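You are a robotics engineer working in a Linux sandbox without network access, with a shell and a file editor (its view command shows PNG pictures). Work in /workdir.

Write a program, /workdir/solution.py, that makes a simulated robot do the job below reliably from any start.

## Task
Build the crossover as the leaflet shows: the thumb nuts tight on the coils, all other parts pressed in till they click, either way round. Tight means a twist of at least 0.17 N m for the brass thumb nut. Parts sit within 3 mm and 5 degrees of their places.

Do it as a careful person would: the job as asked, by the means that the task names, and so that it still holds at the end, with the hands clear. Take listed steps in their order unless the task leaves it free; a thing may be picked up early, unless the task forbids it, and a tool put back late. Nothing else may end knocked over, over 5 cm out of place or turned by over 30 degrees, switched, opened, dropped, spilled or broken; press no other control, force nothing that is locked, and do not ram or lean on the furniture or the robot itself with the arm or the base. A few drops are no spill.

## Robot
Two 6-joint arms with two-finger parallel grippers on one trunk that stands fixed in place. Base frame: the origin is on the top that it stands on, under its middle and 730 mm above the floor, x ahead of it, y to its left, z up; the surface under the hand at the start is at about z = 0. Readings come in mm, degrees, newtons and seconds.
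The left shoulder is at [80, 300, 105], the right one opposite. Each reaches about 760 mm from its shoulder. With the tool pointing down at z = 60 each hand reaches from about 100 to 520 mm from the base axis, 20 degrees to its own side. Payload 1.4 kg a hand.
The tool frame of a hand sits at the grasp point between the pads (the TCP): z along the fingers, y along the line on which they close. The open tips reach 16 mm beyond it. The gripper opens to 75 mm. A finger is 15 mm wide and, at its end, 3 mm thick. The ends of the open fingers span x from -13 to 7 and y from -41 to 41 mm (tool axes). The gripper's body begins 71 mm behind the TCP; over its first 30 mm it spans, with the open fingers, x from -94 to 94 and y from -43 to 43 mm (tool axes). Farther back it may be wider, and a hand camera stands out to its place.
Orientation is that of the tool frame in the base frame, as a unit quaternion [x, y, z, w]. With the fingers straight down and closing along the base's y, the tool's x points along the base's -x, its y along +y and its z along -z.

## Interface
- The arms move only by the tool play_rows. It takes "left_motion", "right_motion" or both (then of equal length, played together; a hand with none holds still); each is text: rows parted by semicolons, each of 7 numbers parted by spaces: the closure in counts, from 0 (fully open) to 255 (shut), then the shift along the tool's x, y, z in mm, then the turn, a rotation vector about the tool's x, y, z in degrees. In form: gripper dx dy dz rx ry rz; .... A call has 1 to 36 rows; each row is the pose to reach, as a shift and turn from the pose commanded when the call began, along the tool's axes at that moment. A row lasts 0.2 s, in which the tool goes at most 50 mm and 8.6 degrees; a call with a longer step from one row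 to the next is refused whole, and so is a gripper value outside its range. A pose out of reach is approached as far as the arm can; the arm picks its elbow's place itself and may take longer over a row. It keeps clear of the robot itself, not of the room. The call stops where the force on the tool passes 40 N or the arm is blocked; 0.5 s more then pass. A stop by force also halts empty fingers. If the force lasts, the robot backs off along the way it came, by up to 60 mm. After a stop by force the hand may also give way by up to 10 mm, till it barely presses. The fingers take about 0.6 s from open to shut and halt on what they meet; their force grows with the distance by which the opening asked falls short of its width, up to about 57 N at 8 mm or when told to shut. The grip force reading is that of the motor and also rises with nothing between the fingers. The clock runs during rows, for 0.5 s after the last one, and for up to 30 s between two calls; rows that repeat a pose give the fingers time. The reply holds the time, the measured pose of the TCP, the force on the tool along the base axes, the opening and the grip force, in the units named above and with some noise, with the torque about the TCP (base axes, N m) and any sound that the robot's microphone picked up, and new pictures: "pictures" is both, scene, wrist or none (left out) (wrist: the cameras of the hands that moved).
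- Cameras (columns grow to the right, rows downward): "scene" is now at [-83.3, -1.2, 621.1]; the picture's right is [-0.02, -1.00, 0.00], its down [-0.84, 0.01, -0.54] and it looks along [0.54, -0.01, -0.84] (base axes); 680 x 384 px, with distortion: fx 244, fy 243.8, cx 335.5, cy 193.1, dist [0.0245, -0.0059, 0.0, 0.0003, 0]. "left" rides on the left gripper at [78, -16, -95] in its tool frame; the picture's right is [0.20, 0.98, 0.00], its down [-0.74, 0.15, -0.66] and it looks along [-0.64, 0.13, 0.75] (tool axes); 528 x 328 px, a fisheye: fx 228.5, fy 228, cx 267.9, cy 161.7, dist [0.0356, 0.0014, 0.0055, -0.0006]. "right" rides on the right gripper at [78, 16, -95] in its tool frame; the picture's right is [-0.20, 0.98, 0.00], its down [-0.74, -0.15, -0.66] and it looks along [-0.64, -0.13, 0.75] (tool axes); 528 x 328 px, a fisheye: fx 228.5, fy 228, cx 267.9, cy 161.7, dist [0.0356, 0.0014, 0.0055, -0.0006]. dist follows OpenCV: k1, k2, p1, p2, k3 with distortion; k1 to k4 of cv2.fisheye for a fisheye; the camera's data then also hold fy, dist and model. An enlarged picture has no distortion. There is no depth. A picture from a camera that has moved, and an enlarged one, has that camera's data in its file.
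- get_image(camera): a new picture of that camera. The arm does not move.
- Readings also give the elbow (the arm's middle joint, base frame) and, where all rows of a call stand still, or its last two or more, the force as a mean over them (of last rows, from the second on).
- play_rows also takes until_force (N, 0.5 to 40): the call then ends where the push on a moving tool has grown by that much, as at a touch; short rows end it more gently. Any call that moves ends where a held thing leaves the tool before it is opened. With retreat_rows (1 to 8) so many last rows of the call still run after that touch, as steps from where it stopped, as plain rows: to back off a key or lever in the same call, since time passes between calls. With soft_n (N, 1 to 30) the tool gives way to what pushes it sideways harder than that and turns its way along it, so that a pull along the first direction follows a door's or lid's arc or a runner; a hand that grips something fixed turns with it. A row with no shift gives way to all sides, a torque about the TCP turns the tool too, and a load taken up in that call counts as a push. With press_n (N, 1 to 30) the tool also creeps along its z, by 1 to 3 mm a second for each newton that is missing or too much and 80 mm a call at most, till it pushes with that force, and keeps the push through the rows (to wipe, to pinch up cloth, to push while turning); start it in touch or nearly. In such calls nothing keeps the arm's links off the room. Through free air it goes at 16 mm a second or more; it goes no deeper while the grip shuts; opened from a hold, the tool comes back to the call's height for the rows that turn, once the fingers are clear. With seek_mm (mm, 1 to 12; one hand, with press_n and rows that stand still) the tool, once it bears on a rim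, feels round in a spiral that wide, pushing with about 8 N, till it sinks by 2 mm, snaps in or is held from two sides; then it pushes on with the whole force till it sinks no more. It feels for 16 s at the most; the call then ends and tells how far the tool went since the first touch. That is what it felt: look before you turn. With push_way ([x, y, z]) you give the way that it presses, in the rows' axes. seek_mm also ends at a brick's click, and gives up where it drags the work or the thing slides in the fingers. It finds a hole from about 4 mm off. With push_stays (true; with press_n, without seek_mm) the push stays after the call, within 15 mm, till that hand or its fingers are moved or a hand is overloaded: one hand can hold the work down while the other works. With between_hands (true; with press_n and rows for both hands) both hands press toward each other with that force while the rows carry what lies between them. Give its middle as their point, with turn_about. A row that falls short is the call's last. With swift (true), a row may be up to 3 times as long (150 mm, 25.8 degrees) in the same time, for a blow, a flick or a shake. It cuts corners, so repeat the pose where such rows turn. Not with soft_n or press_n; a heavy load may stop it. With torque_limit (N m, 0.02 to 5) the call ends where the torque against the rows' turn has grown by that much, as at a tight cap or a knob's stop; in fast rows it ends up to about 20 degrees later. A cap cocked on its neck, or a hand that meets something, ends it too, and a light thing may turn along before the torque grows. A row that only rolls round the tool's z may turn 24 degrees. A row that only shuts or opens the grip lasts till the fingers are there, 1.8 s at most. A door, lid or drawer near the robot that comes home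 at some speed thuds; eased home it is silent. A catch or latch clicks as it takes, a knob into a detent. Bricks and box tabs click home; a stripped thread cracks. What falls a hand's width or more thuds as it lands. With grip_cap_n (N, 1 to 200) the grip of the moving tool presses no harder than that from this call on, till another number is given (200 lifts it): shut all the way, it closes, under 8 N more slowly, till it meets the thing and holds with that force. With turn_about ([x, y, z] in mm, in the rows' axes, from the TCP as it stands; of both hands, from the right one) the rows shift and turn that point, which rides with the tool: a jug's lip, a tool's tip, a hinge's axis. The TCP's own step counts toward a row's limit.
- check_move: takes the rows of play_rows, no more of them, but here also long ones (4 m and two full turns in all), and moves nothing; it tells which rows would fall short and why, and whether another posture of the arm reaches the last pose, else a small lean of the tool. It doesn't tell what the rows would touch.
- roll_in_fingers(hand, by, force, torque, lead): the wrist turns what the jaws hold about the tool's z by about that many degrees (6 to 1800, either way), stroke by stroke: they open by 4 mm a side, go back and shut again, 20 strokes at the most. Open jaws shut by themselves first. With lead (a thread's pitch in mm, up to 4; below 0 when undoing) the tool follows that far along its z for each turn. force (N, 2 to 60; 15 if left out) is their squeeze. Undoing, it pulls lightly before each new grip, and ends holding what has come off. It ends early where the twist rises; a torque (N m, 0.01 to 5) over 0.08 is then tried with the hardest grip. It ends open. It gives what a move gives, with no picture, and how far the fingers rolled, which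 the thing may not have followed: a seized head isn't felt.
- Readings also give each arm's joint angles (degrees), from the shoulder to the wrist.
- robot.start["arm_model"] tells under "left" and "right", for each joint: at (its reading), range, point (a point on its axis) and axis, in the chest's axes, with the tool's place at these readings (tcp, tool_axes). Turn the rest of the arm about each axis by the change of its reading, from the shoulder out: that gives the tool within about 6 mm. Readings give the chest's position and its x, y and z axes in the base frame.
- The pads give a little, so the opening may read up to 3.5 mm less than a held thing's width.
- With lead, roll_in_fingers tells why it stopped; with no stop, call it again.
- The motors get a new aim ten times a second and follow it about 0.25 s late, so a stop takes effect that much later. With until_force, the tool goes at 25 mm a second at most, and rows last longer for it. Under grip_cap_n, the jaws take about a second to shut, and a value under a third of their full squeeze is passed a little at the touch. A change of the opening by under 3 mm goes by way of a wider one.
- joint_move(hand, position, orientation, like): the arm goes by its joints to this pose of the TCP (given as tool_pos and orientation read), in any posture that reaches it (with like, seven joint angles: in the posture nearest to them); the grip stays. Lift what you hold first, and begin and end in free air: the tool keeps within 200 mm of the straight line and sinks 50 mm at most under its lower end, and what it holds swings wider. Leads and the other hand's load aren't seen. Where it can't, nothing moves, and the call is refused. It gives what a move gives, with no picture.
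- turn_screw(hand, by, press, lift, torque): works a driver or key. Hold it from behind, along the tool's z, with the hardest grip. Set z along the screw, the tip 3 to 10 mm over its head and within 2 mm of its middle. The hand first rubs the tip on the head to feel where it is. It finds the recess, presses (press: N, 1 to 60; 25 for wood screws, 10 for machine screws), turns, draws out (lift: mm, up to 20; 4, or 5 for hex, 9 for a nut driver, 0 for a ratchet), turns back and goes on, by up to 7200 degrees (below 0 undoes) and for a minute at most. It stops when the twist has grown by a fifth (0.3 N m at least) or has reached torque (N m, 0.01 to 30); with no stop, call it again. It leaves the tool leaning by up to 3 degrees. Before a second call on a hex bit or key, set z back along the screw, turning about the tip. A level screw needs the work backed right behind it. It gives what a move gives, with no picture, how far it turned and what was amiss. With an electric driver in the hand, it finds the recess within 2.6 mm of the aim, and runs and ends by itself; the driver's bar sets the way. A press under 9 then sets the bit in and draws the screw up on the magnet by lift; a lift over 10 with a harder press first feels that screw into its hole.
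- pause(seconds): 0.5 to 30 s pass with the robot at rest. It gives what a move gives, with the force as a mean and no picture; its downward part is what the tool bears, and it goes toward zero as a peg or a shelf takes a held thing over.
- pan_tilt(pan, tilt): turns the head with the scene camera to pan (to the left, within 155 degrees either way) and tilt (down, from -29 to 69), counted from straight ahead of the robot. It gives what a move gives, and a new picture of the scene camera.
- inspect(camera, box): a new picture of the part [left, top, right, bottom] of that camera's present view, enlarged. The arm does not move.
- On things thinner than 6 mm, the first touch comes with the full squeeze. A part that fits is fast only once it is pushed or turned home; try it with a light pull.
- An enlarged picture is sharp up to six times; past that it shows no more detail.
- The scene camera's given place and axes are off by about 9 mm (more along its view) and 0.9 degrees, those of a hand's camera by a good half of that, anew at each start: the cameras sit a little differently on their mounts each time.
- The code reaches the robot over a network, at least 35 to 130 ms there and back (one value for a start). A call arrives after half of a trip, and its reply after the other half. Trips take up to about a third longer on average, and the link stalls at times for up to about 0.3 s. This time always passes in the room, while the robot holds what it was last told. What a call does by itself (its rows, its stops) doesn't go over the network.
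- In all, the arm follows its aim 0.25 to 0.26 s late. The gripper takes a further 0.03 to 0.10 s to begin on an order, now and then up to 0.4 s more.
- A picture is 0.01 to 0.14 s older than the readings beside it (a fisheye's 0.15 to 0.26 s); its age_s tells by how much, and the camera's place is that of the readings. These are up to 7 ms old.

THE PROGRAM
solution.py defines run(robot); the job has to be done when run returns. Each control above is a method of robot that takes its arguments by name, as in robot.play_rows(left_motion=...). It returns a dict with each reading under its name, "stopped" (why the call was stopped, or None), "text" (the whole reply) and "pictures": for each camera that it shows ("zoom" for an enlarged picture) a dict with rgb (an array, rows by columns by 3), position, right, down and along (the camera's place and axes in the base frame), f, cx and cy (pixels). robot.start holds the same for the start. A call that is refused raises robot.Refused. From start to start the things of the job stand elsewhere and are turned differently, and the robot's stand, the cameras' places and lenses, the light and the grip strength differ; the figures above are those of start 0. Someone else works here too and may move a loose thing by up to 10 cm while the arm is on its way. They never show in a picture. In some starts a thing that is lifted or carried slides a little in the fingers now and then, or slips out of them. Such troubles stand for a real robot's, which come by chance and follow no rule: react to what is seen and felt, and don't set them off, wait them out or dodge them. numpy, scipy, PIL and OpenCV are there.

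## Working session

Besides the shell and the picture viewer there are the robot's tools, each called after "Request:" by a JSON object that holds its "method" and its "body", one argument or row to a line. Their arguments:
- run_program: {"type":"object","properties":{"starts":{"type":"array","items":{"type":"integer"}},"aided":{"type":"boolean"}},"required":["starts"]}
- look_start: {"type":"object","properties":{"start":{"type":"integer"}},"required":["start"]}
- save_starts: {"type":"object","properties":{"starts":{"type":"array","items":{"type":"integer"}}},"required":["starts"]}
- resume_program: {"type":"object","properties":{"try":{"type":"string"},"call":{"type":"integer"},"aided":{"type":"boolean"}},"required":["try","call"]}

Start 0 reads:
time_s: 0.0
left_tool_pos: [393.5, 295.9, 110.7]
left_orientation: [0.001, 1.0, -0.003, -0.019]
left_ft_force: [0.0, -0.1, -0.7]
left_moment: [0.0, 0.03, 0.01]
left_gripper_width: 74.9
left_finger_force: 0.1
left_joint angles: [0.4, 25.7, 0.0, 76.6, 79.9, 89.6, 0.4]
left_elbow: [196.6, 299.4, 339.8]
right_tool_pos: [397.6, -296.8, 118.1]
right_orientation: [0.001, 1.0, 0.002, -0.018]
right_ft_force: [-1.0, -0.4, 0.5]
right_moment: [0.0, -0.01, 0.01]
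right_gripper_width: 75.2
right_finger_force: 0.0
right_joint angles: [0.4, 26.7, 0.0, 73.5, 81.9, 89.8, 0.5]
right_elbow: [200.4, -299.1, 341.1]
chest position: [0.0, -0.1, 104.8]
chest axes: [[1.0, 0.0, 0.0], [0.0, 1.0, 0.0], [0.0, 0.0, 1.0]]
head pan, tilt: [-0.9, 57.2]
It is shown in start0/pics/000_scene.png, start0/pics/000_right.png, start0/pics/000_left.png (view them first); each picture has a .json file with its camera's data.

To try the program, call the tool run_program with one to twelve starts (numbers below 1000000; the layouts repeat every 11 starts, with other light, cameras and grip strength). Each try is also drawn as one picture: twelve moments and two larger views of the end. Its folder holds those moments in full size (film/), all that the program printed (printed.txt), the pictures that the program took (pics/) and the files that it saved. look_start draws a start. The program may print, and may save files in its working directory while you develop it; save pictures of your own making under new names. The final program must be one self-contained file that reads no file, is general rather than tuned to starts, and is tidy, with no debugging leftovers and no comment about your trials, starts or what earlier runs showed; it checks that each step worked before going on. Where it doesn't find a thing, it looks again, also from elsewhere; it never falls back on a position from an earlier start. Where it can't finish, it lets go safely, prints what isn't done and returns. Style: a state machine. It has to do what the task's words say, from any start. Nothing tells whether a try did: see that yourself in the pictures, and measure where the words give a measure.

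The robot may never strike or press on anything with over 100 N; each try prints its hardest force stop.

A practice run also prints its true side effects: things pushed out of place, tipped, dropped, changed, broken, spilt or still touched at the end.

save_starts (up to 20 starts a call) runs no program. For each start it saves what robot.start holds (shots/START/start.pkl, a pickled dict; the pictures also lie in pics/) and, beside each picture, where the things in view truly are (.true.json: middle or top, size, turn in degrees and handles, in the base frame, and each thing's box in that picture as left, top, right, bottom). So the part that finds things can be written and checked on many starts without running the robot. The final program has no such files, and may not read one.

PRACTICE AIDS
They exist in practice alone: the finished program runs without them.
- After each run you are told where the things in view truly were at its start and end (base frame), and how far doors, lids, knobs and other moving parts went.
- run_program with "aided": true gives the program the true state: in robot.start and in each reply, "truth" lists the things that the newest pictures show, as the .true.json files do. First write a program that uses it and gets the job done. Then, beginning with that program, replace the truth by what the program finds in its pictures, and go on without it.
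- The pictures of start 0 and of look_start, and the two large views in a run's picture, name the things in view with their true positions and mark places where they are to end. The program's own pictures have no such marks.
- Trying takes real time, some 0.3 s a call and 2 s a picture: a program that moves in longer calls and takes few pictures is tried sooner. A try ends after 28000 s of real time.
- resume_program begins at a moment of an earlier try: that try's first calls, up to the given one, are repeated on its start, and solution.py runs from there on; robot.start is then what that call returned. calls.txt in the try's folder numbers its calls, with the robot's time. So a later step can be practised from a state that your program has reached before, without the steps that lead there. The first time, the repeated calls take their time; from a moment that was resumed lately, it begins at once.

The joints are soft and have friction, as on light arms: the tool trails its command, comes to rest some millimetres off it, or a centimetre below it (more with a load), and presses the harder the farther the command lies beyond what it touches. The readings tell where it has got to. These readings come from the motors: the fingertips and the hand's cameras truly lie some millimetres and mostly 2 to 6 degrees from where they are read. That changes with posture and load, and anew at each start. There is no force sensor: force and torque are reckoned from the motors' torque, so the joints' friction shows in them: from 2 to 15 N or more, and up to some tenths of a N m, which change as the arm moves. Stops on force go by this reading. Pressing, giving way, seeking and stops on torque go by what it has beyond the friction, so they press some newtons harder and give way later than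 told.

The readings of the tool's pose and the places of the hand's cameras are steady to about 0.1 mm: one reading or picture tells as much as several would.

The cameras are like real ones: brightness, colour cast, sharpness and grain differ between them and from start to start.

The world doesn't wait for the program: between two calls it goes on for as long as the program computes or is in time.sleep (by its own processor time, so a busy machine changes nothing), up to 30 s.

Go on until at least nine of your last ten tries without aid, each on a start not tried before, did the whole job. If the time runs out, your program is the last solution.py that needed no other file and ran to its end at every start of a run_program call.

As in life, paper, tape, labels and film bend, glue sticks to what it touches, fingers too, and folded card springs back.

```bash
cd /workdir; ls -laR . | head -50; cat start0/pics/*.json; nproc; free -g; python3 -c "import cv2, scipy, numpy; print(cv2.__version__, scipy.__version__, numpy.__version__)"
```

```text
.:
total 16
drwxr-xr-x  4 agent agent 4096 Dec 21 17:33 .
drwxr-xr-x 22 root  root  4096 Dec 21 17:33 ..
drwxr-xr-x  2 agent agent 4096 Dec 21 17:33 pics
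drwxr-xr-x  3 agent agent 4096 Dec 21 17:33 start0

./pics:
total 8
drwxr-xr-x 2 agent agent 4096 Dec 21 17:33 .
drwxr-xr-x 4 agent agent 4096 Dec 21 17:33 ..

./start0:
total 12
drwxr-xr-x 3 agent agent 4096 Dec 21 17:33 .
drwxr-xr-x 4 agent agent 4096 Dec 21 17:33 ..
drwxr-xr-x 2 agent agent 4096 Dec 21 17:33 pics

./start0/pics:
total 860
drwxr-xr-x 2 agent agent   4096 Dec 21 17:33 .
drwxr-xr-x 3 agent agent   4096 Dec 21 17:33 ..
-rw-r--r-- 1 agent agent    272 Jan  1  1970 000_left.json
-rw-r--r-- 1 agent agent 230510 Jan  1  1970 000_left.png
-rw-r--r-- 1 agent agent    274 Jan  1  1970 000_right.json
-rw-r--r-- 1 agent agent 225699 Jan  1  1970 000_right.png
-rw-r--r-- 1 agent agent    270 Jan  1  1970 000_scene.json
-rw-r--r-- 1 agent agent 394968 Jan  1  1970 000_scene.png
{"position": [319.3, 281.0, 209.0], "right": [-0.2026, 0.9793, -0.0002], "down": [0.7647, 0.1584, 0.6247], "along": [0.6117, 0.1264, -0.7809], "f": 228.5, "cx": 267.9, "cy": 161.7, "fy": 228.0, "dist": [0.0356, 0.0014, 0.0055, -0.0006], "model": "fisheye", "age_s": 0.227}{"position": [321.9, -281.2, 215.1], "right": [0.2046, 0.9789, -0.0053], "down": [0.7622, -0.1559, 0.6283], "along": [0.6141, -0.1326, -0.7779], "f": 228.5, "cx": 267.9, "cy": 161.7, "fy": 228.0, "dist": [0.0356, 0.0014, 0.0055, -0.0006], "model": "fisheye", "age_s": 0.161}{"position": [-83.3, -1.2, 621.1], "right": [-0.0156, -0.9999, 0.0], "down": [-0.8406, 0.0132, -0.5415], "along": [0.5414, -0.0085, -0.8407], "f": 244.0, "cx": 335.5, "cy": 193.1, "fy": 243.8, "dist": [0.0245, -0.0059, 0.0, 0.0003, 0], "model": "radial", "age_s": 0.047}2
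               total        used        free      shared  buff/cache   available
Mem:               3           0           3           0           0           3
Swap:              0           0           0
4.12.0 1.16.1 2.3.5
```

View /workdir/start0/pics/000_scene.png

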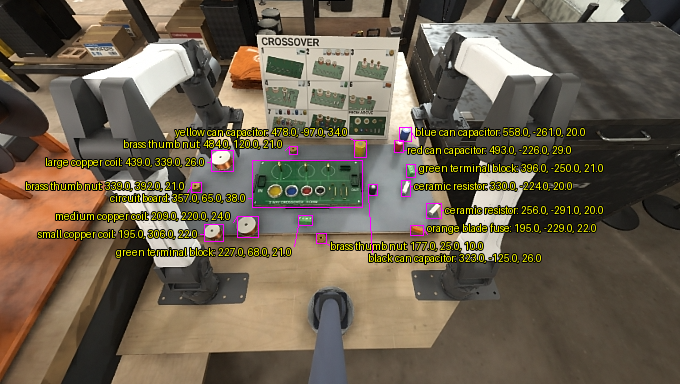

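View /workdir/start0/pics/000_right.png

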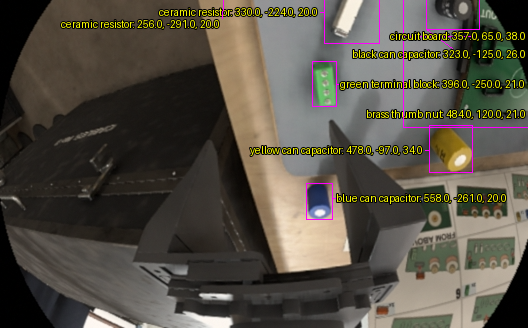

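View /workdir/start0/pics/000_left.png

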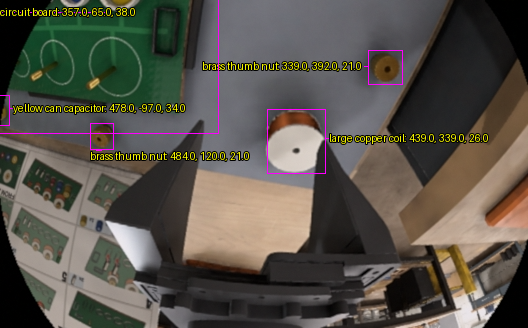

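Request:
{"method": "save_starts", "body": {
  "starts": [0,1,2,3,4,5,6,7,8,9,10]
}}

```text
shots/0: start.pkl, pics/000_scene.true.json, pics/000_right.true.json, pics/000_left.true.json
shots/1: start.pkl, pics/000_scene.true.json, pics/000_right.true.json, pics/000_left.true.json
shots/2: start.pkl, pics/000_scene.true.json, pics/000_right.true.json, pics/000_left.true.json
shots/3: start.pkl, pics/000_scene.true.json, pics/000_right.true.json, pics/000_left.true.json
shots/4: start.pkl, pics/000_scene.true.json, pics/000_right.true.json, pics/000_left.true.json
shots/5: start.pkl, pics/000_scene.true.json, pics/000_right.true.json, pics/000_left.true.json
shots/6: start.pkl, pics/000_scene.true.json, pics/000_right.true.json, pics/000_left.true.json
shots/7: start.pkl, pics/000_scene.true.json, pics/000_right.true.json, pics/000_left.true.json
shots/8: start.pkl, pics/000_scene.true.json, pics/000_right.true.json, pics/000_left.true.json
shots/9: start.pkl, pics/000_scene.true.json, pics/000_right.true.json, pics/000_left.true.json
shots/10: start.pkl, pics/000_scene.true.json, pics/000_right.true.json, pics/000_left.true.json
```

```bash
cd /workdir; cat > solution.py <<'EOF'
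import pickle, numpy as np, cv2
def run(robot):
    s = robot.start
    for k,v in s.items():
        if k not in ('pictures',): print(k, ':', str(v)[:3000])
    r = robot.inspect(camera='scene', box=[255,30,395,145])
    print(r['text'])
    print({k:v for k,v in r['pictures']['zoom'].items() if k!='rgb'}, r['pictures']['zoom']['rgb'].shape)
    r = robot.inspect(camera='scene', box=[245,150,375,215])
    r = robot.pan_tilt(pan=0, tilt=35)
    print(r['text'])
EOF
```

```text
(no output)
```

Request:
{"method": "run_program", "body": {
  "starts": [0],
  "aided": true
}}

```text
start 0: the program ran to its end; ended at 2 s after 3 calls; force stops 0; side effects: none; picture: runs/002_start0/film.png
truly, at the start (base frame, mm): large copper coil middle [439.0, 339.0, 26.0], turned 177.0 degrees; medium copper coil middle [209.0, 220.0, 24.0], turned -47.0 degrees; small copper coil middle [195.0, 306.0, 22.0], turned -26.0 degrees; brass thumb nut middle [339.0, 392.0, 21.0], turned -101.0 degrees; brass thumb nut middle [177.0, 25.0, 10.0], turned -119.0 degrees; brass thumb nut middle [484.0, 120.0, 21.0], turned -150.0 degrees; ceramic resistor middle [330.0, -224.0, 20.0], turned -116.0 degrees; ceramic resistor middle [256.0, -291.0, 20.0], turned -137.0 degrees; green terminal block middle [227.0, 68.0, 21.0], turned -5.0 degrees; green terminal block middle [396.0, -250.0, 21.0], turned 93.0 degrees; orange blade fuse middle [195.0, -229.0, 22.0], turned -110.0 degrees; yellow can capacitor middle [478.0, -97.0, 34.0], turned 41.0 degrees; blue can capacitor middle [558.0, -261.0, 20.0], turned 65.0 degrees; red can capacitor middle [493.0, -226.0, 29.0], turned 13.0 degrees; black can capacitor middle [323.0, -125.0, 26.0], turned 7.0 degrees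; circuit board middle [357.0, 65.0, 38.0], turned -90.0 degrees
truly, at the end (base frame, mm): large copper coil middle [439.0, 339.0, 26.0], turned 177.0 degrees; medium copper coil middle [209.0, 220.0, 24.0], turned -47.0 degrees; small copper coil middle [195.0, 306.0, 22.0], turned -26.0 degrees; brass thumb nut middle [339.0, 392.0, 21.0], turned -101.0 degrees; brass thumb nut middle [177.0, 25.0, 10.0], turned -119.0 degrees; brass thumb nut middle [484.0, 120.0, 21.0], turned -150.0 degrees; ceramic resistor middle [330.0, -224.0, 20.0], turned -116.0 degrees; ceramic resistor middle [256.0, -291.0, 20.0], turned -137.0 degrees; green terminal block middle [227.0, 68.0, 21.0], turned -5.0 degrees; green terminal block middle [396.0, -250.0, 21.0], turned 93.0 degrees; orange blade fuse middle [195.0, -229.0, 22.0], turned -110.0 degrees; yellow can capacitor middle [478.0, -97.0, 34.0], turned 41.0 degrees; blue can capacitor middle [558.0, -261.0, 20.0], turned 65.0 degrees; red can capacitor middle [493.0, -226.0, 29.0], turned 13.0 degrees; black can capacitor middle [323.0, -125.0, 26.0], turned 7.0 degrees; circuit board middle [357.0, 65.0, 38.0], turned -90.0 degrees
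.0], 'size': [310.0, 160.0, 53.0], 'yaw': -90.0, 'tilt': 0, 'foot_top_z': [11.0, 64.0]}]
arm_model : {'left': {'at': [0.44, 25.72, 0.0, 76.6, 79.91, 89.57, 0.39], 'range': [[-148.0, 173.0], [-88.0, 118.0], [0.0, 0.0], [2.0, 175.0], [-88.0, 88.0], [2.0, 178.0], [-118.0, 118.0]], 'point': [[60.0, 300.0, -40.9], [80.0, 299.8, 0.0], [80.0, 299.8, 0.0], [194.6, 298.9, 237.9], [446.7, 297.0, 244.2], [483.3, 296.7, 168.7], [442.4, 296.8, 135.0]], 'axis': [[0.0, 0.0, -1.0], [0.0077, 1.0, 0.0], [0.0, 0.0, 0.0], [0.0077, 1.0, 0.0], [0.0077, 1.0, 0.0], [0.9992, -0.0077, -0.039], [0.0391, 0.0072, 0.9992]], 'slides': [False, False, False, False, False, False, False], 'tcp': [393.4, 295.9, 5.8], 'tool_axes': [[-0.9992, 0.0009, 0.039], [0.0006, 1.0, -0.0072], [-0.0391, -0.0072, -0.9992]]}, 'right': {'at': [0.37, 26.68, 0.0, 73.52, 81.86, 89.78, 0.49], 'range': [[-148.0, 173.0], [-88.0, 118.0], [0.0, 0.0], [2.0, 175.0], [-88.0, 88.0], [2.0, 178.0], [-118.0, 118.0]], 'point': [[60.0, -300.0, -40.9], [80.0, -299.8, 0.0], [80.0, -299.8, 0.0], [198.5, -299.1, 235.9], [450.3, -297.5, 251.6], [487.1, -297.3, 176.3], [446.4, -297.4, 142.4]], 'axis': [[0.0, 0.0, 1.0], [-0.0064, 1.0, 0.0], [0.0, 0.0, 0.0], [-0.0064, 1.0, 0.0], [-0.0064, 1.0, 0.0], [-0.9993, -0.0064, 0.0358], [-0.0358, 0.0037, -0.9994]], 'slides': [False, False, False, False, False, False, False], 'tcp': [397.7, -296.8, 13.1], 'tool_axes': [[-0.9994, 0.0022, 0.0358], [0.0023, 1.0, 0.0036], [-0.0358, 0.0037, -0.9994]]}}
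3.39 times; it has an f, cx and cy of its own
{'position': array([-83.3,  -1.2, 621.1]), 'right': array([-0.0156, -0.9999,  0.    ]), 'down': array([-0.8406,  0.0132, -0.5415]), 'along': array([ 0.5414, -0.0085, -0.8407]), 'f': 826.2, 'cx': 375.3, 'cy': 547.3, 'age_s': 0.047} (385, 680, 3)
time_s: 1.6
left_tool_pos: [393.4, 295.6, 110.7]
left_orientation: [0.001, 1.0, -0.003, -0.02]
left_ft_force: [0.0, 0.3, 0.9]
left_moment: [-0.03, 0.03, 0.0]
left_gripper_width: 74.9
left_finger_force: 0.0
left_joint angles: [0.5, 25.7, 0.0, 76.6, 79.9, 89.6, 0.4]
left_elbow: [196.6, 299.4, 339.8]
right_tool_pos: [397.6, -296.6, 118.0]
right_orientation: [0.001, 1.0, 0.002, -0.017]
right_ft_force: [0.7, 0.0, 0.0]
right_moment: [-0.04, 0.0, -0.02]
right_gripper_width: 75.2
right_finger_force: 0.1
right_joint angles: [0.4, 26.7, 0.0, 73.5, 81.8, 89.8, 0.5]
right_elbow: [200.4, -299.1, 341.1]
chest position: [0.0, -0.1, 104.8]
chest axes: [[1.0, 0.0, 0.0], [0.0, 1.0, 0.0], [0.0, 0.0, 1.0]]
head pan, tilt: [0.1, 34.9]
```

```bash
cd /workdir; ls -R runs | head -50; cut -c1-3500 runs/002_start0/printed.txt | head -40; cat shots/0/pics/000_scene.true.json; ls shots/0/pics
```

```text
runs:
002_start0

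runs/002_start0:
calls.txt
film
film.png
pics
printed.txt
solution.py

runs/002_start0/film:
00_0s.png
01_0s.png
02_0s.png
03_2s.png
04_2s.png
05_2s.png
06_2s.png
07_2s.png
08_2s.png
09_2s.png
10_2s.png
11_2s.png

runs/002_start0/pics:
000_left.json
000_left.png
000_right.json
000_right.png
000_scene.json
000_scene.png
001_zoom.json
001_zoom.png
002_zoom.json
002_zoom.png
003_scene.json
003_scene.png
stopped : None
text : time_s: 0.0
left_tool_pos: [393.5, 295.9, 110.7]
left_orientation: [0.001, 1.0, -0.003, -0.019]
left_ft_force: [0.0, -0.1, -0.7]
left_moment: [0.0, 0.03, 0.01]
left_gripper_width: 74.9
left_finger_force: 0.1
left_joint angles: [0.4, 25.7, 0.0, 76.6, 79.9, 89.6, 0.4]
left_elbow: [196.6, 299.4, 339.8]
right_tool_pos: [397.6, -296.8, 118.1]
right_orientation: [0.001, 1.0, 0.002, -0.018]
right_ft_force: [-1.0, -0.4, 0.5]
right_moment: [0.0, -0.01, 0.01]
right_gripper_width: 75.2
right_finger_force: 0.0
right_joint angles: [0.4, 26.7, 0.0, 73.5, 81.9, 89.8, 0.5]
right_elbow: [200.4, -299.1, 341.1]
chest position: [0.0, -0.1, 104.8]
chest axes: [[1.0, 0.0, 0.0], [0.0, 1.0, 0.0], [0.0, 0.0, 1.0]]
head pan, tilt: [-0.9, 57.2]
time_s : 0.0
left_tool_pos : [393.5, 295.9, 110.7]
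left_orientation : [0.001, 1.0, -0.003, -0.019]
left_ft_force : [0.0, -0.1, -0.7]
left_moment : [0.0, 0.03, 0.01]
left_gripper_width : 74.9
left_finger_force : 0.1
left_joint angles : [0.4, 25.7, 0.0, 76.6, 79.9, 89.6, 0.4]
left_elbow : [196.6, 299.4, 339.8]
right_tool_pos : [397.6, -296.8, 118.1]
right_orientation : [0.001, 1.0, 0.002, -0.018]
right_ft_force : [-1.0, -0.4, 0.5]
right_moment : [0.0, -0.01, 0.01]
right_gripper_width : 75.2
right_finger_force : 0.0
right_joint angles : [0.4, 26.7, 0.0, 73.5, 81.9, 89.8, 0.5]
right_elbow : [200.4, -299.1, 341.1]
chest position : [0.0, -0.1, 104.8]
chest axes : [[1.0, 0.0, 0.0], [0.0, 1.0, 0.0], [0.0, 0.0, 1.0]]
{"time_s": 0.0, "things": [{"name": "large copper coil", "centre": [439.0, 339.0, 26.0], "size": [58.0, 58.0, 30.0], "yaw": 177.0, "tilt": 0, "foot_top_z": [11.0, 41.0], "box": [211, 150, 233, 171]}, {"name": "medium copper coil", "centre": [209.0, 220.0, 24.0], "size": [48.0, 48.0, 26.0], "yaw": -47.0, "tilt": 0, "foot_top_z": [11.0, 37.0], "box": [237, 216, 258, 237]}, {"name": "small copper coil", "centre": [195.0, 306.0, 22.0], "size": [38.0, 38.0, 22.0], "yaw": -26.0, "tilt": 0, "foot_top_z": [11.0, 33.0], "box": [204, 224, 223, 241]}, {"name": "brass thumb nut", "centre": [339.0, 392.0, 21.0], "size": [25.0, 25.0, 19.0], "yaw": -101.0, "tilt": 0, "foot_top_z": [11.0, 30.0], "box": [191, 182, 201, 192]}, {"name": "brass thumb nut", "centre": [177.0, 25.0, 10.0], "size": [25.0, 25.0, 19.0], "yaw": -119.0, "tilt": 0, "foot_top_z": [0.0, 19.0], "box": [316, 233, 326, 243]}, {"name": "brass thumb nut", "centre": [484.0, 120.0, 21.0], "size": [25.0, 25.0, 19.0], "yaw": -150.0, "tilt": 0, "foot_top_z": [11.0, 30.0], "box": [289, 146, 297, 154]}, {"name": "ceramic resistor", "centre": [330.0, -224.0, 20.0], "size": [12.0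, 48.0, 17.0], "yaw": -116.0, "tilt": 0, "foot_top_z": [11.0, 28.0], "box": [401, 180, 410, 196]}, {"name": "ceramic resistor", "centre": [256.0, -291.0, 20.0], "size": [12.0, 48.0, 17.0], "yaw": -137.0, "tilt": 0, "foot_top_z": [11.0, 28.0], "box": [426, 203, 441, 218]}, {"name": "green terminal block", "centre": [227.0, 68.0, 21.0], "size": [16.0, 36.0, 20.0], "yaw": -5.0, "tilt": 0, "foot_top_z": [11.0, 31.0], "box": [298, 215, 312, 225]}, {"name": "green terminal block", "centre": [396.0, -250.0, 21.0], "size": [16.0, 36.0, 20.0], "yaw": 93.0, "tilt": 0, "foot_top_z": [11.0, 31.0], "box": [406, 164, 415, 177]}, {"name": "orange blade fuse", "centre": [195.0, -229.0, 22.0], "size": [28.0, 10.0, 22.0], "yaw": -110.0, "tilt": 0, "foot_top_z": [11.0, 33.0], "box": [410, 225, 423, 235]}, {"name": "yellow can capacitor", "centre": [478.0, -97.0, 34.0], "size": [34.0, 34.0, 45.0], "yaw": 41.0, "tilt": 0, "foot_top_z": [11.0, 56.0], "box": [354, 140, 366, 157]}, {"name": "blue can capacitor", "centre": [558.0, -261.0, 20.0], "size": [29.0, 29.0, 40.0], "yaw": 65.0, "tilt": 0, "foot_top_z": [0.0, 40.0], "box": [399, 127, 411, 141]}, {"name": "red can capacitor", "centre": [493.0, -226.0, 29.0], "size": [24.0, 24.0, 35.0], "yaw": 13.0, "tilt": 0, "foot_top_z": [11.0, 46.0], "box": [394, 140, 403, 152]}, {"name": "black can capacitor", "centre": [323.0, -125.0, 26.0], "size": [21.0, 21.0, 30.0], "yaw": 7.0, "tilt": 0, "foot_top_z": [11.0, 41.0], "box": [368, 184, 377, 195]}, {"name": "circuit board", "centre": [357.0, 65.0, 38.0], "size": [310.0, 160.0, 53.0], "yaw": -90.0, "tilt": 0, "foot_top_z": [11.0, 64.0], "box": [252, 160, 362, 207]}]}000_left.json
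000_left.png
000_left.true.json
000_right.json
000_right.png
000_right.true.json
000_scene.json
000_scene.png
000_scene.true.json
```

View /workdir/runs/002_start0/pics/001_zoom.png

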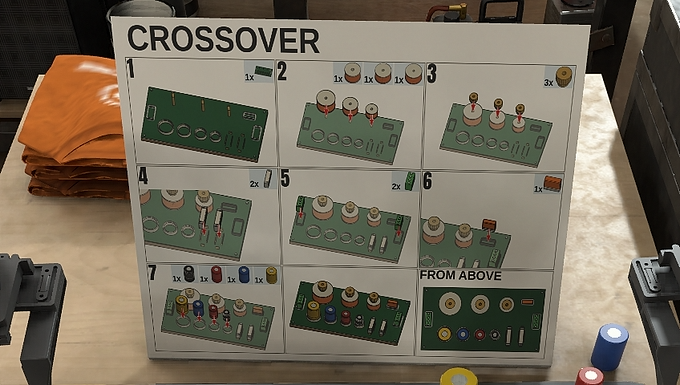

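View /workdir/runs/002_start0/pics/002_zoom.png

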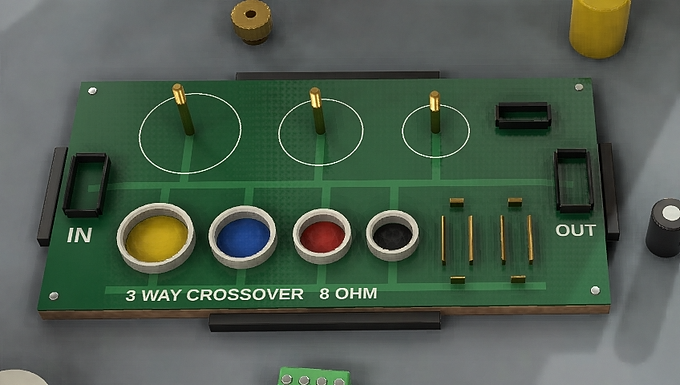

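View /workdir/runs/002_start0/film.png

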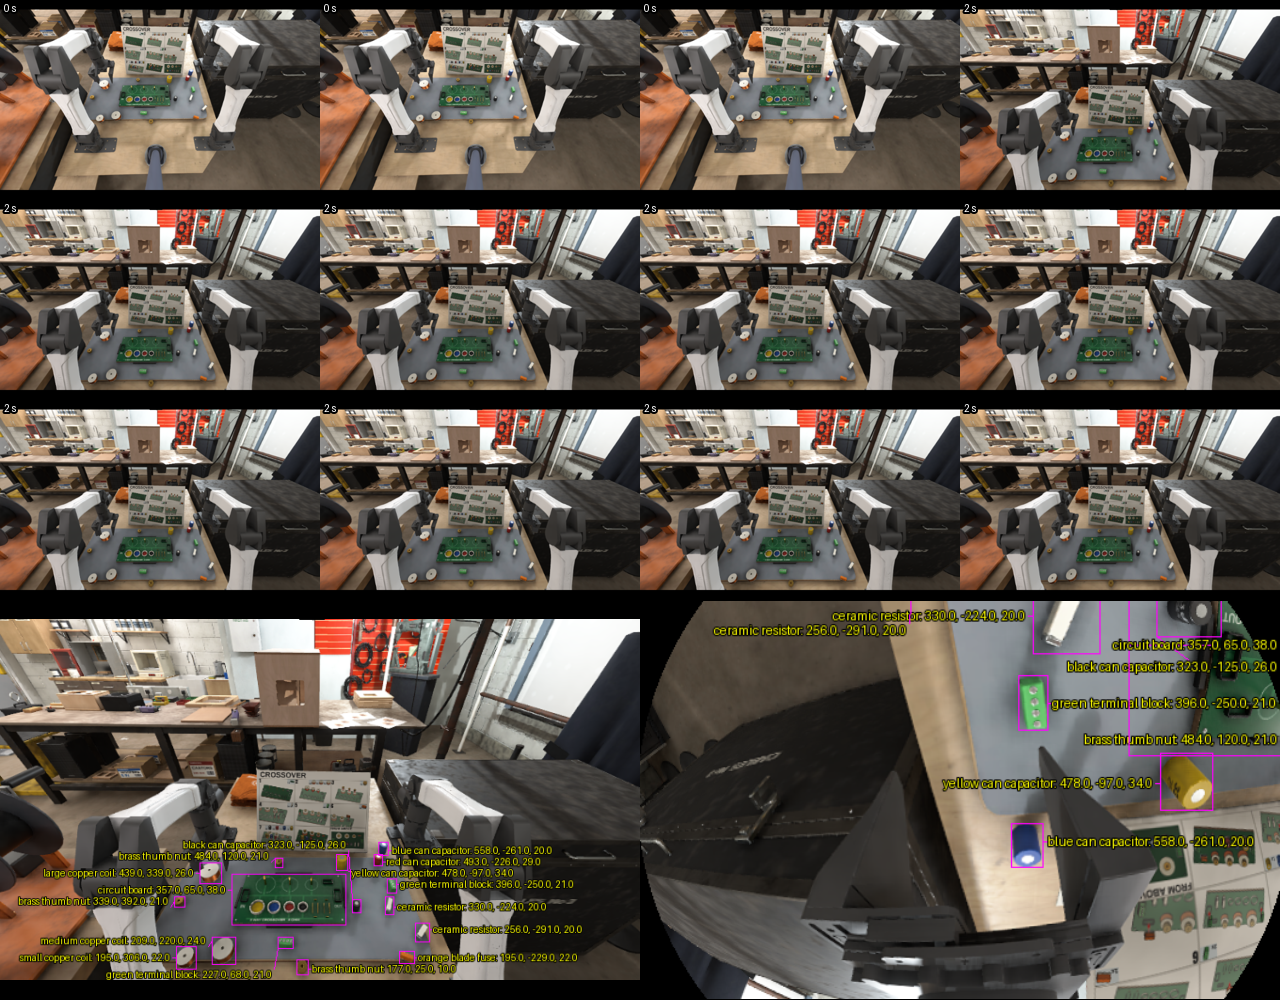

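```bash
cd /workdir; mkdir -p v; python3 - <<'EOF'
import pickle, json, numpy as np, cv2
ims=[]
for i in range(11):
    s=pickle.load(open(f'shots/{i}/start.pkl','rb'))
    im=s['pictures']['scene']['rgb'][20:290,150:530]
    ims.append(cv2.resize(im,None,fx=1.3,fy=1.3,interpolation=cv2.INTER_CUBIC))
    t=json.load(open(f'shots/{i}/pics/000_scene.true.json'))['things']
    print(i, s['head pan, tilt'], s['pictures']['scene']['position'], s['left_tool_pos'], s['right_tool_pos'], len(t))
    print('   ', '; '.join(f"{x['name'].split()[0][:3]}{x['name'].split()[-1][:3]} {x['centre'][0]:.0f},{x['centre'][1]:.0f},{x['foot_top_z'][0]:.0f},{x['yaw']:.0f}" + (f" TILT{x['tilt']}" if x['tilt'] else '') for x in t))
    print('   ', sorted(set((x['name'].split()[0][:3],tuple(x['size'])) for x in t)) if i in (1,2,5) else '')
ims.append(ims[0]*0)
m=np.vstack([np.hstack(ims[i*3:i*3+3]) for i in range(4)])
cv2.imwrite('v/m.png',m[:,:,::-1])
EOF
```

```text
0 [-0.9, 57.2] [-83.3  -1.2 621.1] [393.5, 295.9, 110.7] [397.6, -296.8, 118.1] 16
    larcoi 439,339,11,177; medcoi 209,220,11,-47; smacoi 195,306,11,-26; branut 339,392,11,-101; branut 177,25,0,-119; branut 484,120,11,-150; cerres 330,-224,11,-116; cerres 256,-291,11,-137; greblo 227,68,11,-5; greblo 396,-250,11,93; orafus 195,-229,11,-110; yelcap 478,-97,11,41; blucap 558,-261,0,65; redcap 493,-226,11,13; blacap 323,-125,11,7; cirboa 357,65,11,-90
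    
1 [13.7, 50.8] [-78.   19.9 630.1] [397.2, 296.6, 110.3] [397.9, -297.2, 118.0] 16
    larcoi 482,215,11,90; medcoi 542,319,-2,-158 TILT16; smacoi 171,127,0,177 TILT17; branut 194,251,11,165; branut 238,171,11,163; cerres 220,11,11,-52; cerres 465,-16,11,-165; greblo 168,-95,0,158; greblo 248,-271,11,-175; orafus 518,-264,11,127; yelcap 339,-275,11,177; blucap 510,-326,0,-175; redcap 411,-192,11,-112; blacap 424,-265,11,-38; cirboa 357,65,11,-90; croboa 357,65,0,-90
    [('bla', (21.0, 21.0, 30.0)), ('blu', (29.0, 29.0, 40.0)), ('bra', (25.0, 25.0, 19.0)), ('cer', (12.0, 48.0, 17.0)), ('cir', (310.0, 160.0, 53.0)), ('cro', (740.0, 330.0, 19.0)), ('gre', (16.0, 36.0, 20.0)), ('lar', (58.0, 58.0, 30.0)), ('med', (48.0, 48.0, 26.0)), ('ora', (28.0, 10.0, 22.0)), ('red', (24.0, 24.0, 35.0)), ('sma', (38.0, 38.0, 22.0)), ('yel', (34.0, 34.0, 45.0))]
2 [-2.0, 59.6] [-86.5  -2.5 617.9] [396.9, 296.5, 109.9] [397.8, -297.6, 117.2] 16
    larcoi 550,341,-2,-116 TILT12; medcoi 177,306,0,-87 TILT18; smacoi 251,285,11,77; branut 418,255,11,-33; branut 414,306,11,92; branut 240,425,11,-162; cerres 316,-269,11,33; cerres 158,-103,0,-93; greblo 162,73,0,9; greblo 232,-82,11,165; orafus 471,11,11,154; yelcap 486,-115,11,131; blucap 331,-203,11,18; redcap 433,-126,11,77; blacap 289,-341,0,101; cirboa 357,65,11,-90
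    [('bla', (21.0, 21.0, 30.0)), ('blu', (29.0, 29.0, 40.0)), ('bra', (25.0, 25.0, 19.0)), ('cer', (12.0, 48.0, 17.0)), ('cir', (310.0, 160.0, 53.0)), ('gre', (16.0, 36.0, 20.0)), ('lar', (58.0, 58.0, 30.0)), ('med', (48.0, 48.0, 26.0)), ('ora', (28.0, 10.0, 22.0)), ('red', (24.0, 24.0, 35.0)), ('sma', (38.0, 38.0, 22.0)), ('yel', (34.0, 34.0, 45.0))]
3 [-7.8, 58.7] [-85.9 -10.1 619.2] [396.3, 296.7, 110.6] [397.3, -296.7, 118.8] 16
    larcoi 503,400,11,0; medcoi 208,365,11,-57; smacoi 454,326,11,-177; branut 472,41,11,-143; branut 503,270,11,113; branut 471,163,11,-111; cerres 373,-201,11,-118; cerres 254,-299,11,12; greblo 208,-11,11,-85; greblo 220,-128,11,-171; orafus 406,-151,11,-3; yelcap 234,51,11,1; blucap 501,-108,11,-15; redcap 553,-221,0,149; blacap 510,-235,11,86; cirboa 357,65,11,-90
    
4 [17.8, 52.5] [-81.5  25.3 627.7] [397.2, 296.8, 108.9] [397.6, -298.1, 116.9] 16
    larcoi 309,326,11,67; medcoi 532,392,-1,-99 TILT22; smacoi 208,314,11,-154; branut 487,22,11,139; branut 467,318,11,-134; branut 325,430,11,63; cerres 496,-270,11,-138; cerres 249,19,11,12; greblo 287,-277,11,124; greblo 169,-11,0,-135; orafus 480,-37,11,-140; yelcap 552,-277,0,121; blucap 375,-210,11,-81; redcap 171,-245,0,62; blacap 496,-84,11,164; cirboa 357,65,11,-90
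    
5 [-4.5, 58.5] [-85.2  -5.9 619.4] [395.0, 296.5, 110.3] [397.6, -296.5, 117.8] 16
    larcoi 330,287,11,97; medcoi 210,68,11,-145; smacoi 460,372,11,145; branut 167,218,0,86; branut 233,169,11,-144; branut 198,347,11,29; cerres 509,-81,11,-179; cerres 393,-151,11,14; greblo 174,139,0,-71 TILT21; greblo 260,-297,11,36; orafus 447,-233,11,162; yelcap 327,-193,11,-134; blucap 490,-226,11,-95; redcap 465,23,11,110; blacap 178,-119,0,-108; cirboa 357,65,11,-90
    [('bla', (21.0, 21.0, 30.0)), ('blu', (29.0, 29.0, 40.0)), ('bra', (25.0, 25.0, 19.0)), ('cer', (12.0, 48.0, 17.0)), ('cir', (310.0, 160.0, 53.0)), ('gre', (16.0, 36.0, 20.0)), ('lar', (58.0, 58.0, 30.0)), ('med', (48.0, 48.0, 26.0)), ('ora', (28.0, 10.0, 22.0)), ('red', (24.0, 24.0, 35.0)), ('sma', (38.0, 38.0, 22.0)), ('yel', (34.0, 34.0, 45.0))]
6 [4.0, 55.1] [-80.9   5.6 624. ] [396.4, 296.4, 109.9] [397.0, -296.6, 118.1] 16
    larcoi 194,241,11,16; medcoi 451,395,11,25; smacoi 486,198,11,158; branut 313,384,11,18; branut 242,75,11,66; branut 155,87,0,27; cerres 547,-172,0,20 TILT180; cerres 180,-15,0,-101 TILT18; greblo 296,-333,0,45 TILT90; greblo 140,-219,0,134; orafus 197,-239,11,-78; yelcap 443,-254,11,-164; blucap 569,-263,0,127; redcap 359,-187,11,-54; blacap 268,-247,11,43; cirboa 357,65,11,-90
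    
7 [18.6, 54.3] [-84.   25.6 625.1] [398.2, 296.4, 110.5] [396.9, -297.0, 119.4] 16
    larcoi 379,412,11,-30; medcoi 483,133,11,78; smacoi 492,259,11,-133; branut 215,146,11,-9; branut 567,323,0,83 TILT180; branut 221,336,11,-22; cerres 481,-233,11,59; cerres 481,-172,11,31; greblo 163,120,0,176; greblo 230,-7,11,86; orafus 174,-194,0,143 TILT90; yelcap 477,-65,11,-53; blucap 393,-263,11,-122; redcap 550,-270,0,-174; blacap 158,-73,0,113; cirboa 357,65,11,-90
    
8 [14.1, 52.5] [-80.1  20.1 627.7] [397.0, 296.7, 111.1] [395.0, -296.7, 120.2] 16
    larcoi 536,355,-3,-148 TILT16; medcoi 356,359,11,104; smacoi 280,423,11,-140; branut 165,143,0,-48; branut 181,39,-1,94 TILT9; branut 437,423,11,170; cerres 231,-215,11,50; cerres 568,-192,0,-174; greblo 248,179,11,171; greblo 247,5,11,-4; orafus 549,-265,0,-132 TILT90; yelcap 426,-327,0,-50; blucap 245,-281,11,-178; redcap 475,-116,11,0; blacap 341,-323,0,-31; cirboa 357,65,11,-90
    
9 [-0.8, 59.2] [-85.9  -1.1 618.5] [397.0, 296.5, 109.4] [397.1, -296.4, 117.5] 16
    larcoi 234,324,11,175; medcoi 492,287,11,-170; smacoi 218,253,11,-27; branut 153,148,0,145; branut 389,342,11,-8; branut 333,368,11,-116; cerres 491,97,11,-10; cerres 235,-26,11,-164; greblo 518,-257,11,98; greblo 246,-260,11,-15; orafus 481,-86,11,-92; yelcap 480,-325,0,159; blucap 423,-177,11,40; redcap 164,25,0,1 TILT90; blacap 153,-260,0,-137; cirboa 357,65,11,-90
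    
10 [12.1, 63.3] [-92.9  14.4 613.4] [397.3, 296.4, 112.0] [394.0, -297.0, 120.6] 16
    larcoi 214,365,11,75; medcoi 489,343,11,-114; smacoi 500,116,11,76; branut 202,120,11,22; branut 221,254,11,-144; branut 306,299,11,117; cerres 144,-237,0,-179; cerres 187,-53,0,-90 TILT25; greblo 161,48,0,-16; greblo 218,-334,0,-162 TILT90; orafus 153,-105,0,-17; yelcap 325,-126,11,152; blucap 542,-215,-2,89 TILT90; redcap 289,-336,0,-157; blacap 454,-299,11,-35; cirboa 357,65,11,-90
    
```

View /workdir/v/m.png

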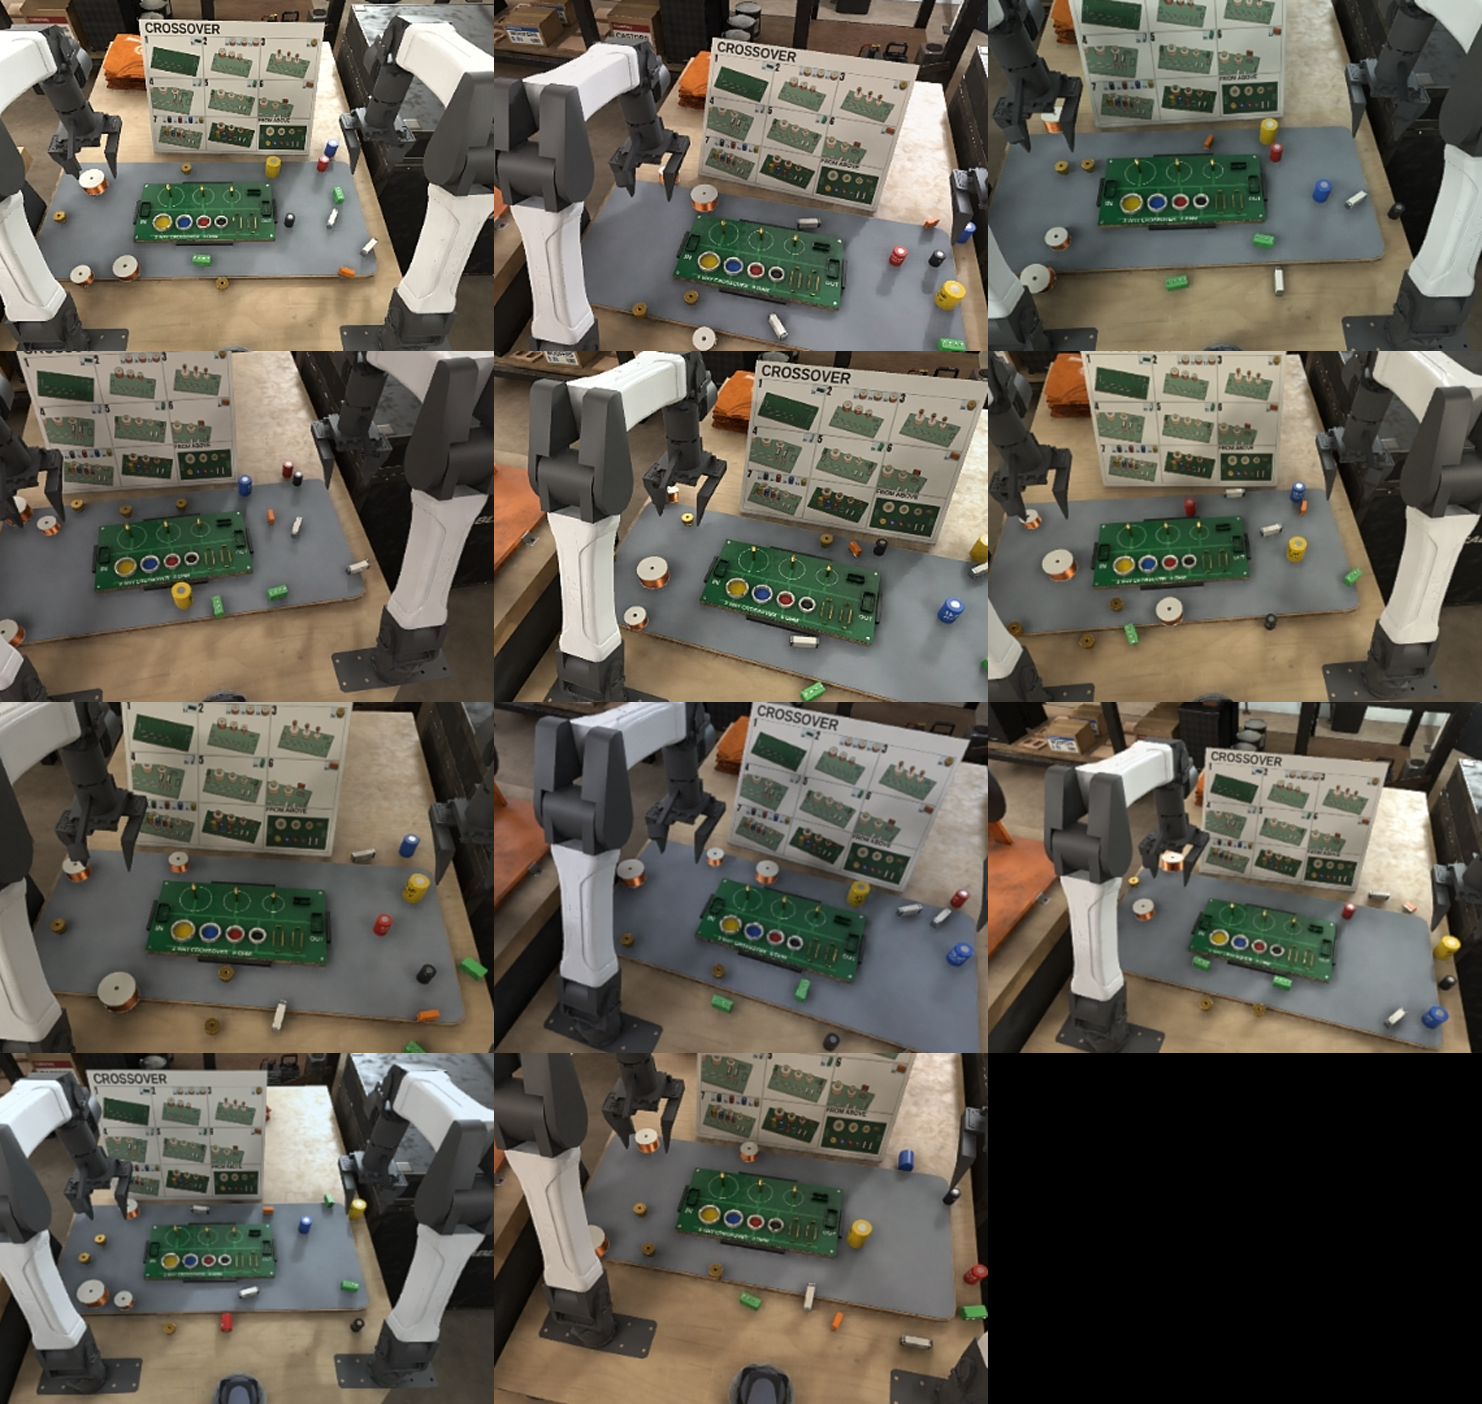

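```bash
cd /workdir; cat > solution.py <<'EOF'
import pickle, numpy as np, cv2, os, sys, time
from scipy.spatial.transform import Rotation as Rot
def show(r, h):
    print('  t',r['time_s'], r[h+'_tool_pos'], r[h+'_orientation'], r[h+'_ft_force'], r[h+'_joint angles'], r['stopped'])
def run(robot):
    print(os.getcwd(), sys.path, os.listdir('.'), os.path.exists('/workdir/v/m.png'), os.cpu_count())
    print([x for x in dir(robot) if not x.startswith('_')])
    print(robot.start.keys())
    t=time.time()
    r=robot.play_rows(left_motion='0 0 0 -20 0 0 0;0 0 0 -40 0 0 0')
    print(time.time()-t); print(r['text']); print(r.keys())
    r=robot.pause(seconds=1); show(r,'left')
    for p in ([400,300,150],[300,300,150],[300,150,150],[300,300,150]):
        t=time.time()
        r=robot.joint_move(hand='left',position=p,orientation=[0,1,0,0]); show(r,'left'); print(time.time()-t)
    print(r['text'][-300:])
    r=robot.pause(seconds=1); show(r,'left')
    for k in range(8):
        r=robot.play_rows(left_motion='0 1 0 0 0 0 0'); show(r,'left')
    for k in range(12):
        r=robot.play_rows(left_motion='0 -1 0 0 0 0 0'); show(r,'left')
    for k in range(10):
        r=robot.play_rows(left_motion='0 0 1 0 0 0 0'); show(r,'left')
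    r=robot.check_move(left_motion='0 -200 -300 50 0 0 0'); print(r['text'], r.keys())
    t=time.time()
    r=robot.get_image(camera='left'); print(time.time()-t, r['text'], r.keys())
    t=time.time()
    r=robot.inspect(camera='left',box=[200,50,330,180]); print(time.time()-t, r['text'], r['pictures']['zoom']['rgb'].shape, {k:v for k,v in r['pictures']['zoom'].items() if k!='rgb'})
EOF
```

```text
(no output)
```

Request:
{"method": "run_program", "body": {
  "starts": [0]
}}

```text
start 0: the program ran to its end; ended at 33 s after 40 calls; force stops 0; side effects: none; picture: runs/003_start0/film.png
truly, at the start (base frame, mm): large copper coil middle [439.0, 339.0, 26.0], turned 177.0 degrees; medium copper coil middle [209.0, 220.0, 24.0], turned -47.0 degrees; small copper coil middle [195.0, 306.0, 22.0], turned -26.0 degrees; brass thumb nut middle [339.0, 392.0, 21.0], turned -101.0 degrees; brass thumb nut middle [177.0, 25.0, 10.0], turned -119.0 degrees; brass thumb nut middle [484.0, 120.0, 21.0], turned -150.0 degrees; ceramic resistor middle [330.0, -224.0, 20.0], turned -116.0 degrees; ceramic resistor middle [256.0, -291.0, 20.0], turned -137.0 degrees; green terminal block middle [227.0, 68.0, 21.0], turned -5.0 degrees; green terminal block middle [396.0, -250.0, 21.0], turned 93.0 degrees; orange blade fuse middle [195.0, -229.0, 22.0], turned -110.0 degrees; yellow can capacitor middle [478.0, -97.0, 34.0], turned 41.0 degrees; blue can capacitor middle [558.0, -261.0, 20.0], turned 65.0 degrees; red can capacitor middle [493.0, -226.0, 29.0], turned 13.0 degrees; black can capacitor middle [323.0, -125.0, 26.0], turned 7.0 degrees; circuit board middle [357.0, 65.0, 38.0], turned -90.0 degrees
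truly, at the end (base frame, mm): large copper coil middle [439.0, 339.0, 26.0], turned 177.0 degrees; medium copper coil middle [209.0, 220.0, 24.0], turned -47.0 degrees; small copper coil middle [195.0, 306.0, 22.0], turned -26.0 degrees; brass thumb nut middle [339.0, 392.0, 21.0], turned -101.0 degrees; brass thumb nut middle [177.0, 25.0, 10.0], turned -119.0 degrees; brass thumb nut middle [484.0, 120.0, 21.0], turned -150.0 degrees; ceramic resistor middle [330.0, -224.0, 20.0], turned -116.0 degrees; ceramic resistor middle [256.0, -291.0, 20.0], turned -137.0 degrees; green terminal block middle [227.0, 68.0, 21.0], turned -5.0 degrees; green terminal block middle [396.0, -250.0, 21.0], turned 93.0 degrees; orange blade fuse middle [195.0, -229.0, 22.0], turned -110.0 degrees; yellow can capacitor middle [478.0, -97.0, 34.0], turned 41.0 degrees; blue can capacitor middle [558.0, -261.0, 20.0], turned 65.0 degrees; red can capacitor middle [493.0, -226.0, 29.0], turned 13.0 degrees; black can capacitor middle [323.0, -125.0, 26.0], turned 7.0 degrees; circuit board middle [357.0, 65.0, 38.0], turned -90.0 degrees
2, 148.9] [0.0, 1.0, -0.001, -0.003] [-1.1, -1.0, -1.0] [0.1, 2.6, 0.0, 96.6, 81.1, 89.9, 0.1] None
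  t 22.0 [299.4, 298.9, 149.8] [0.0, 1.0, -0.001, -0.001] [-1.2, 0.1, -0.6] [0.1, 2.7, 0.0, 96.2, 81.2, 89.9, 0.1] None
  t 22.8 [300.6, 299.1, 149.5] [0.001, 1.0, -0.001, -0.001] [-2.0, 0.6, -0.7] [0.1, 3.0, 0.0, 96.0, 81.2, 89.9, 0.1] None
  t 23.6 [301.1, 299.1, 149.3] [0.0, 1.0, -0.001, -0.002] [-1.0, 0.8, -0.7] [0.1, 3.2, 0.0, 95.8, 81.2, 89.9, 0.1] None
  t 24.4 [303.1, 299.5, 150.1] [0.0, 1.0, -0.001, -0.001] [-1.1, 0.4, -1.0] [0.0, 3.5, 0.0, 95.3, 81.3, 89.9, 0.0] None
  t 25.2 [303.1, 300.0, 150.0] [0.0, 1.0, -0.001, 0.0] [0.0, 0.0, -1.0] [-0.1, 3.5, 0.0, 95.3, 81.2, 89.9, -0.1] None
  t 26.0 [303.1, 300.5, 150.3] [0.0, 1.0, -0.001, 0.0] [0.4, 0.1, 0.6] [-0.2, 3.5, 0.0, 95.3, 81.2, 89.9, -0.2] None
  t 26.8 [303.1, 301.8, 150.0] [0.0, 1.0, -0.001, -0.001] [-0.7, -1.4, -0.5] [-0.4, 3.5, 0.0, 95.3, 81.2, 89.9, -0.4] None
  t 27.6 [303.1, 302.3, 150.0] [-0.001, 1.0, -0.001, -0.001] [-0.7, 0.1, -0.8] [-0.5, 3.5, 0.0, 95.3, 81.2, 89.9, -0.5] None
  t 28.4 [303.1, 303.4, 149.9] [0.0, 1.0, -0.001, 0.0] [0.7, -0.4, 0.9] [-0.7, 3.5, 0.0, 95.3, 81.2, 89.9, -0.7] None
  t 29.3 [303.1, 304.2, 150.0] [0.0, 1.0, -0.001, -0.001] [-1.0, -0.6, 0.6] [-0.9, 3.5, 0.0, 95.3, 81.2, 89.9, -0.9] None
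  t 30.1 [303.3, 305.1, 150.1] [0.0, 1.0, -0.001, -0.001] [-0.5, -0.8, -1.0] [-1.1, 3.5, 0.0, 95.3, 81.2, 89.9, -1.1] None
  t 30.9 [303.1, 306.0, 149.9] [0.0, 1.0, -0.001, -0.001] [-0.7, -0.5, -1.2] [-1.3, 3.6, 0.0, 95.3, 81.2, 89.9, -1.3] None
  t 31.7 [303.2, 307.1, 150.1] [0.0, 1.0, -0.001, -0.001] [-2.2, 0.4, -0.5] [-1.5, 3.5, 0.0, 95.3, 81.2, 89.9, -1.5] None
  t 32.5 [303.2, 307.6, 150.1] [0.0, 1.0, -0.001, -0.001] [-0.7, 0.5, -0.4] [-1.6, 3.5, 0.0, 95.3, 81.2, 89.9, -1.6] None
left hand would fall short: row 1 (row 1: joint 4 at its end (1 is at the shoulder); short by 155.0 mm and 0.0 degrees; no clear posture reaches the last pose from here; it does with the tool turned by [0.0, -30.0, 0.0] degrees about the base axes) dict_keys(['stopped', 'text', 'left hand would fall short', 'pictures'])
2.827805280685425 taken dict_keys(['stopped', 'text', 'taken', 'pictures'])
2.0452473163604736 3.67 times; it has an f, cx and cy of its own (528, 528, 3) {'position': array([225.4, 292.1, 245.2]), 'right': array([-0.2035,  0.9791, -0.0025]), 'down': array([0.7402, 0.1555, 0.6542]), 'along': array([ 0.6409,  0.1312, -0.7563]), 'f': 838.3, 'cx': 276.3, 'cy': 457.0, 'age_s': 0.236}
```

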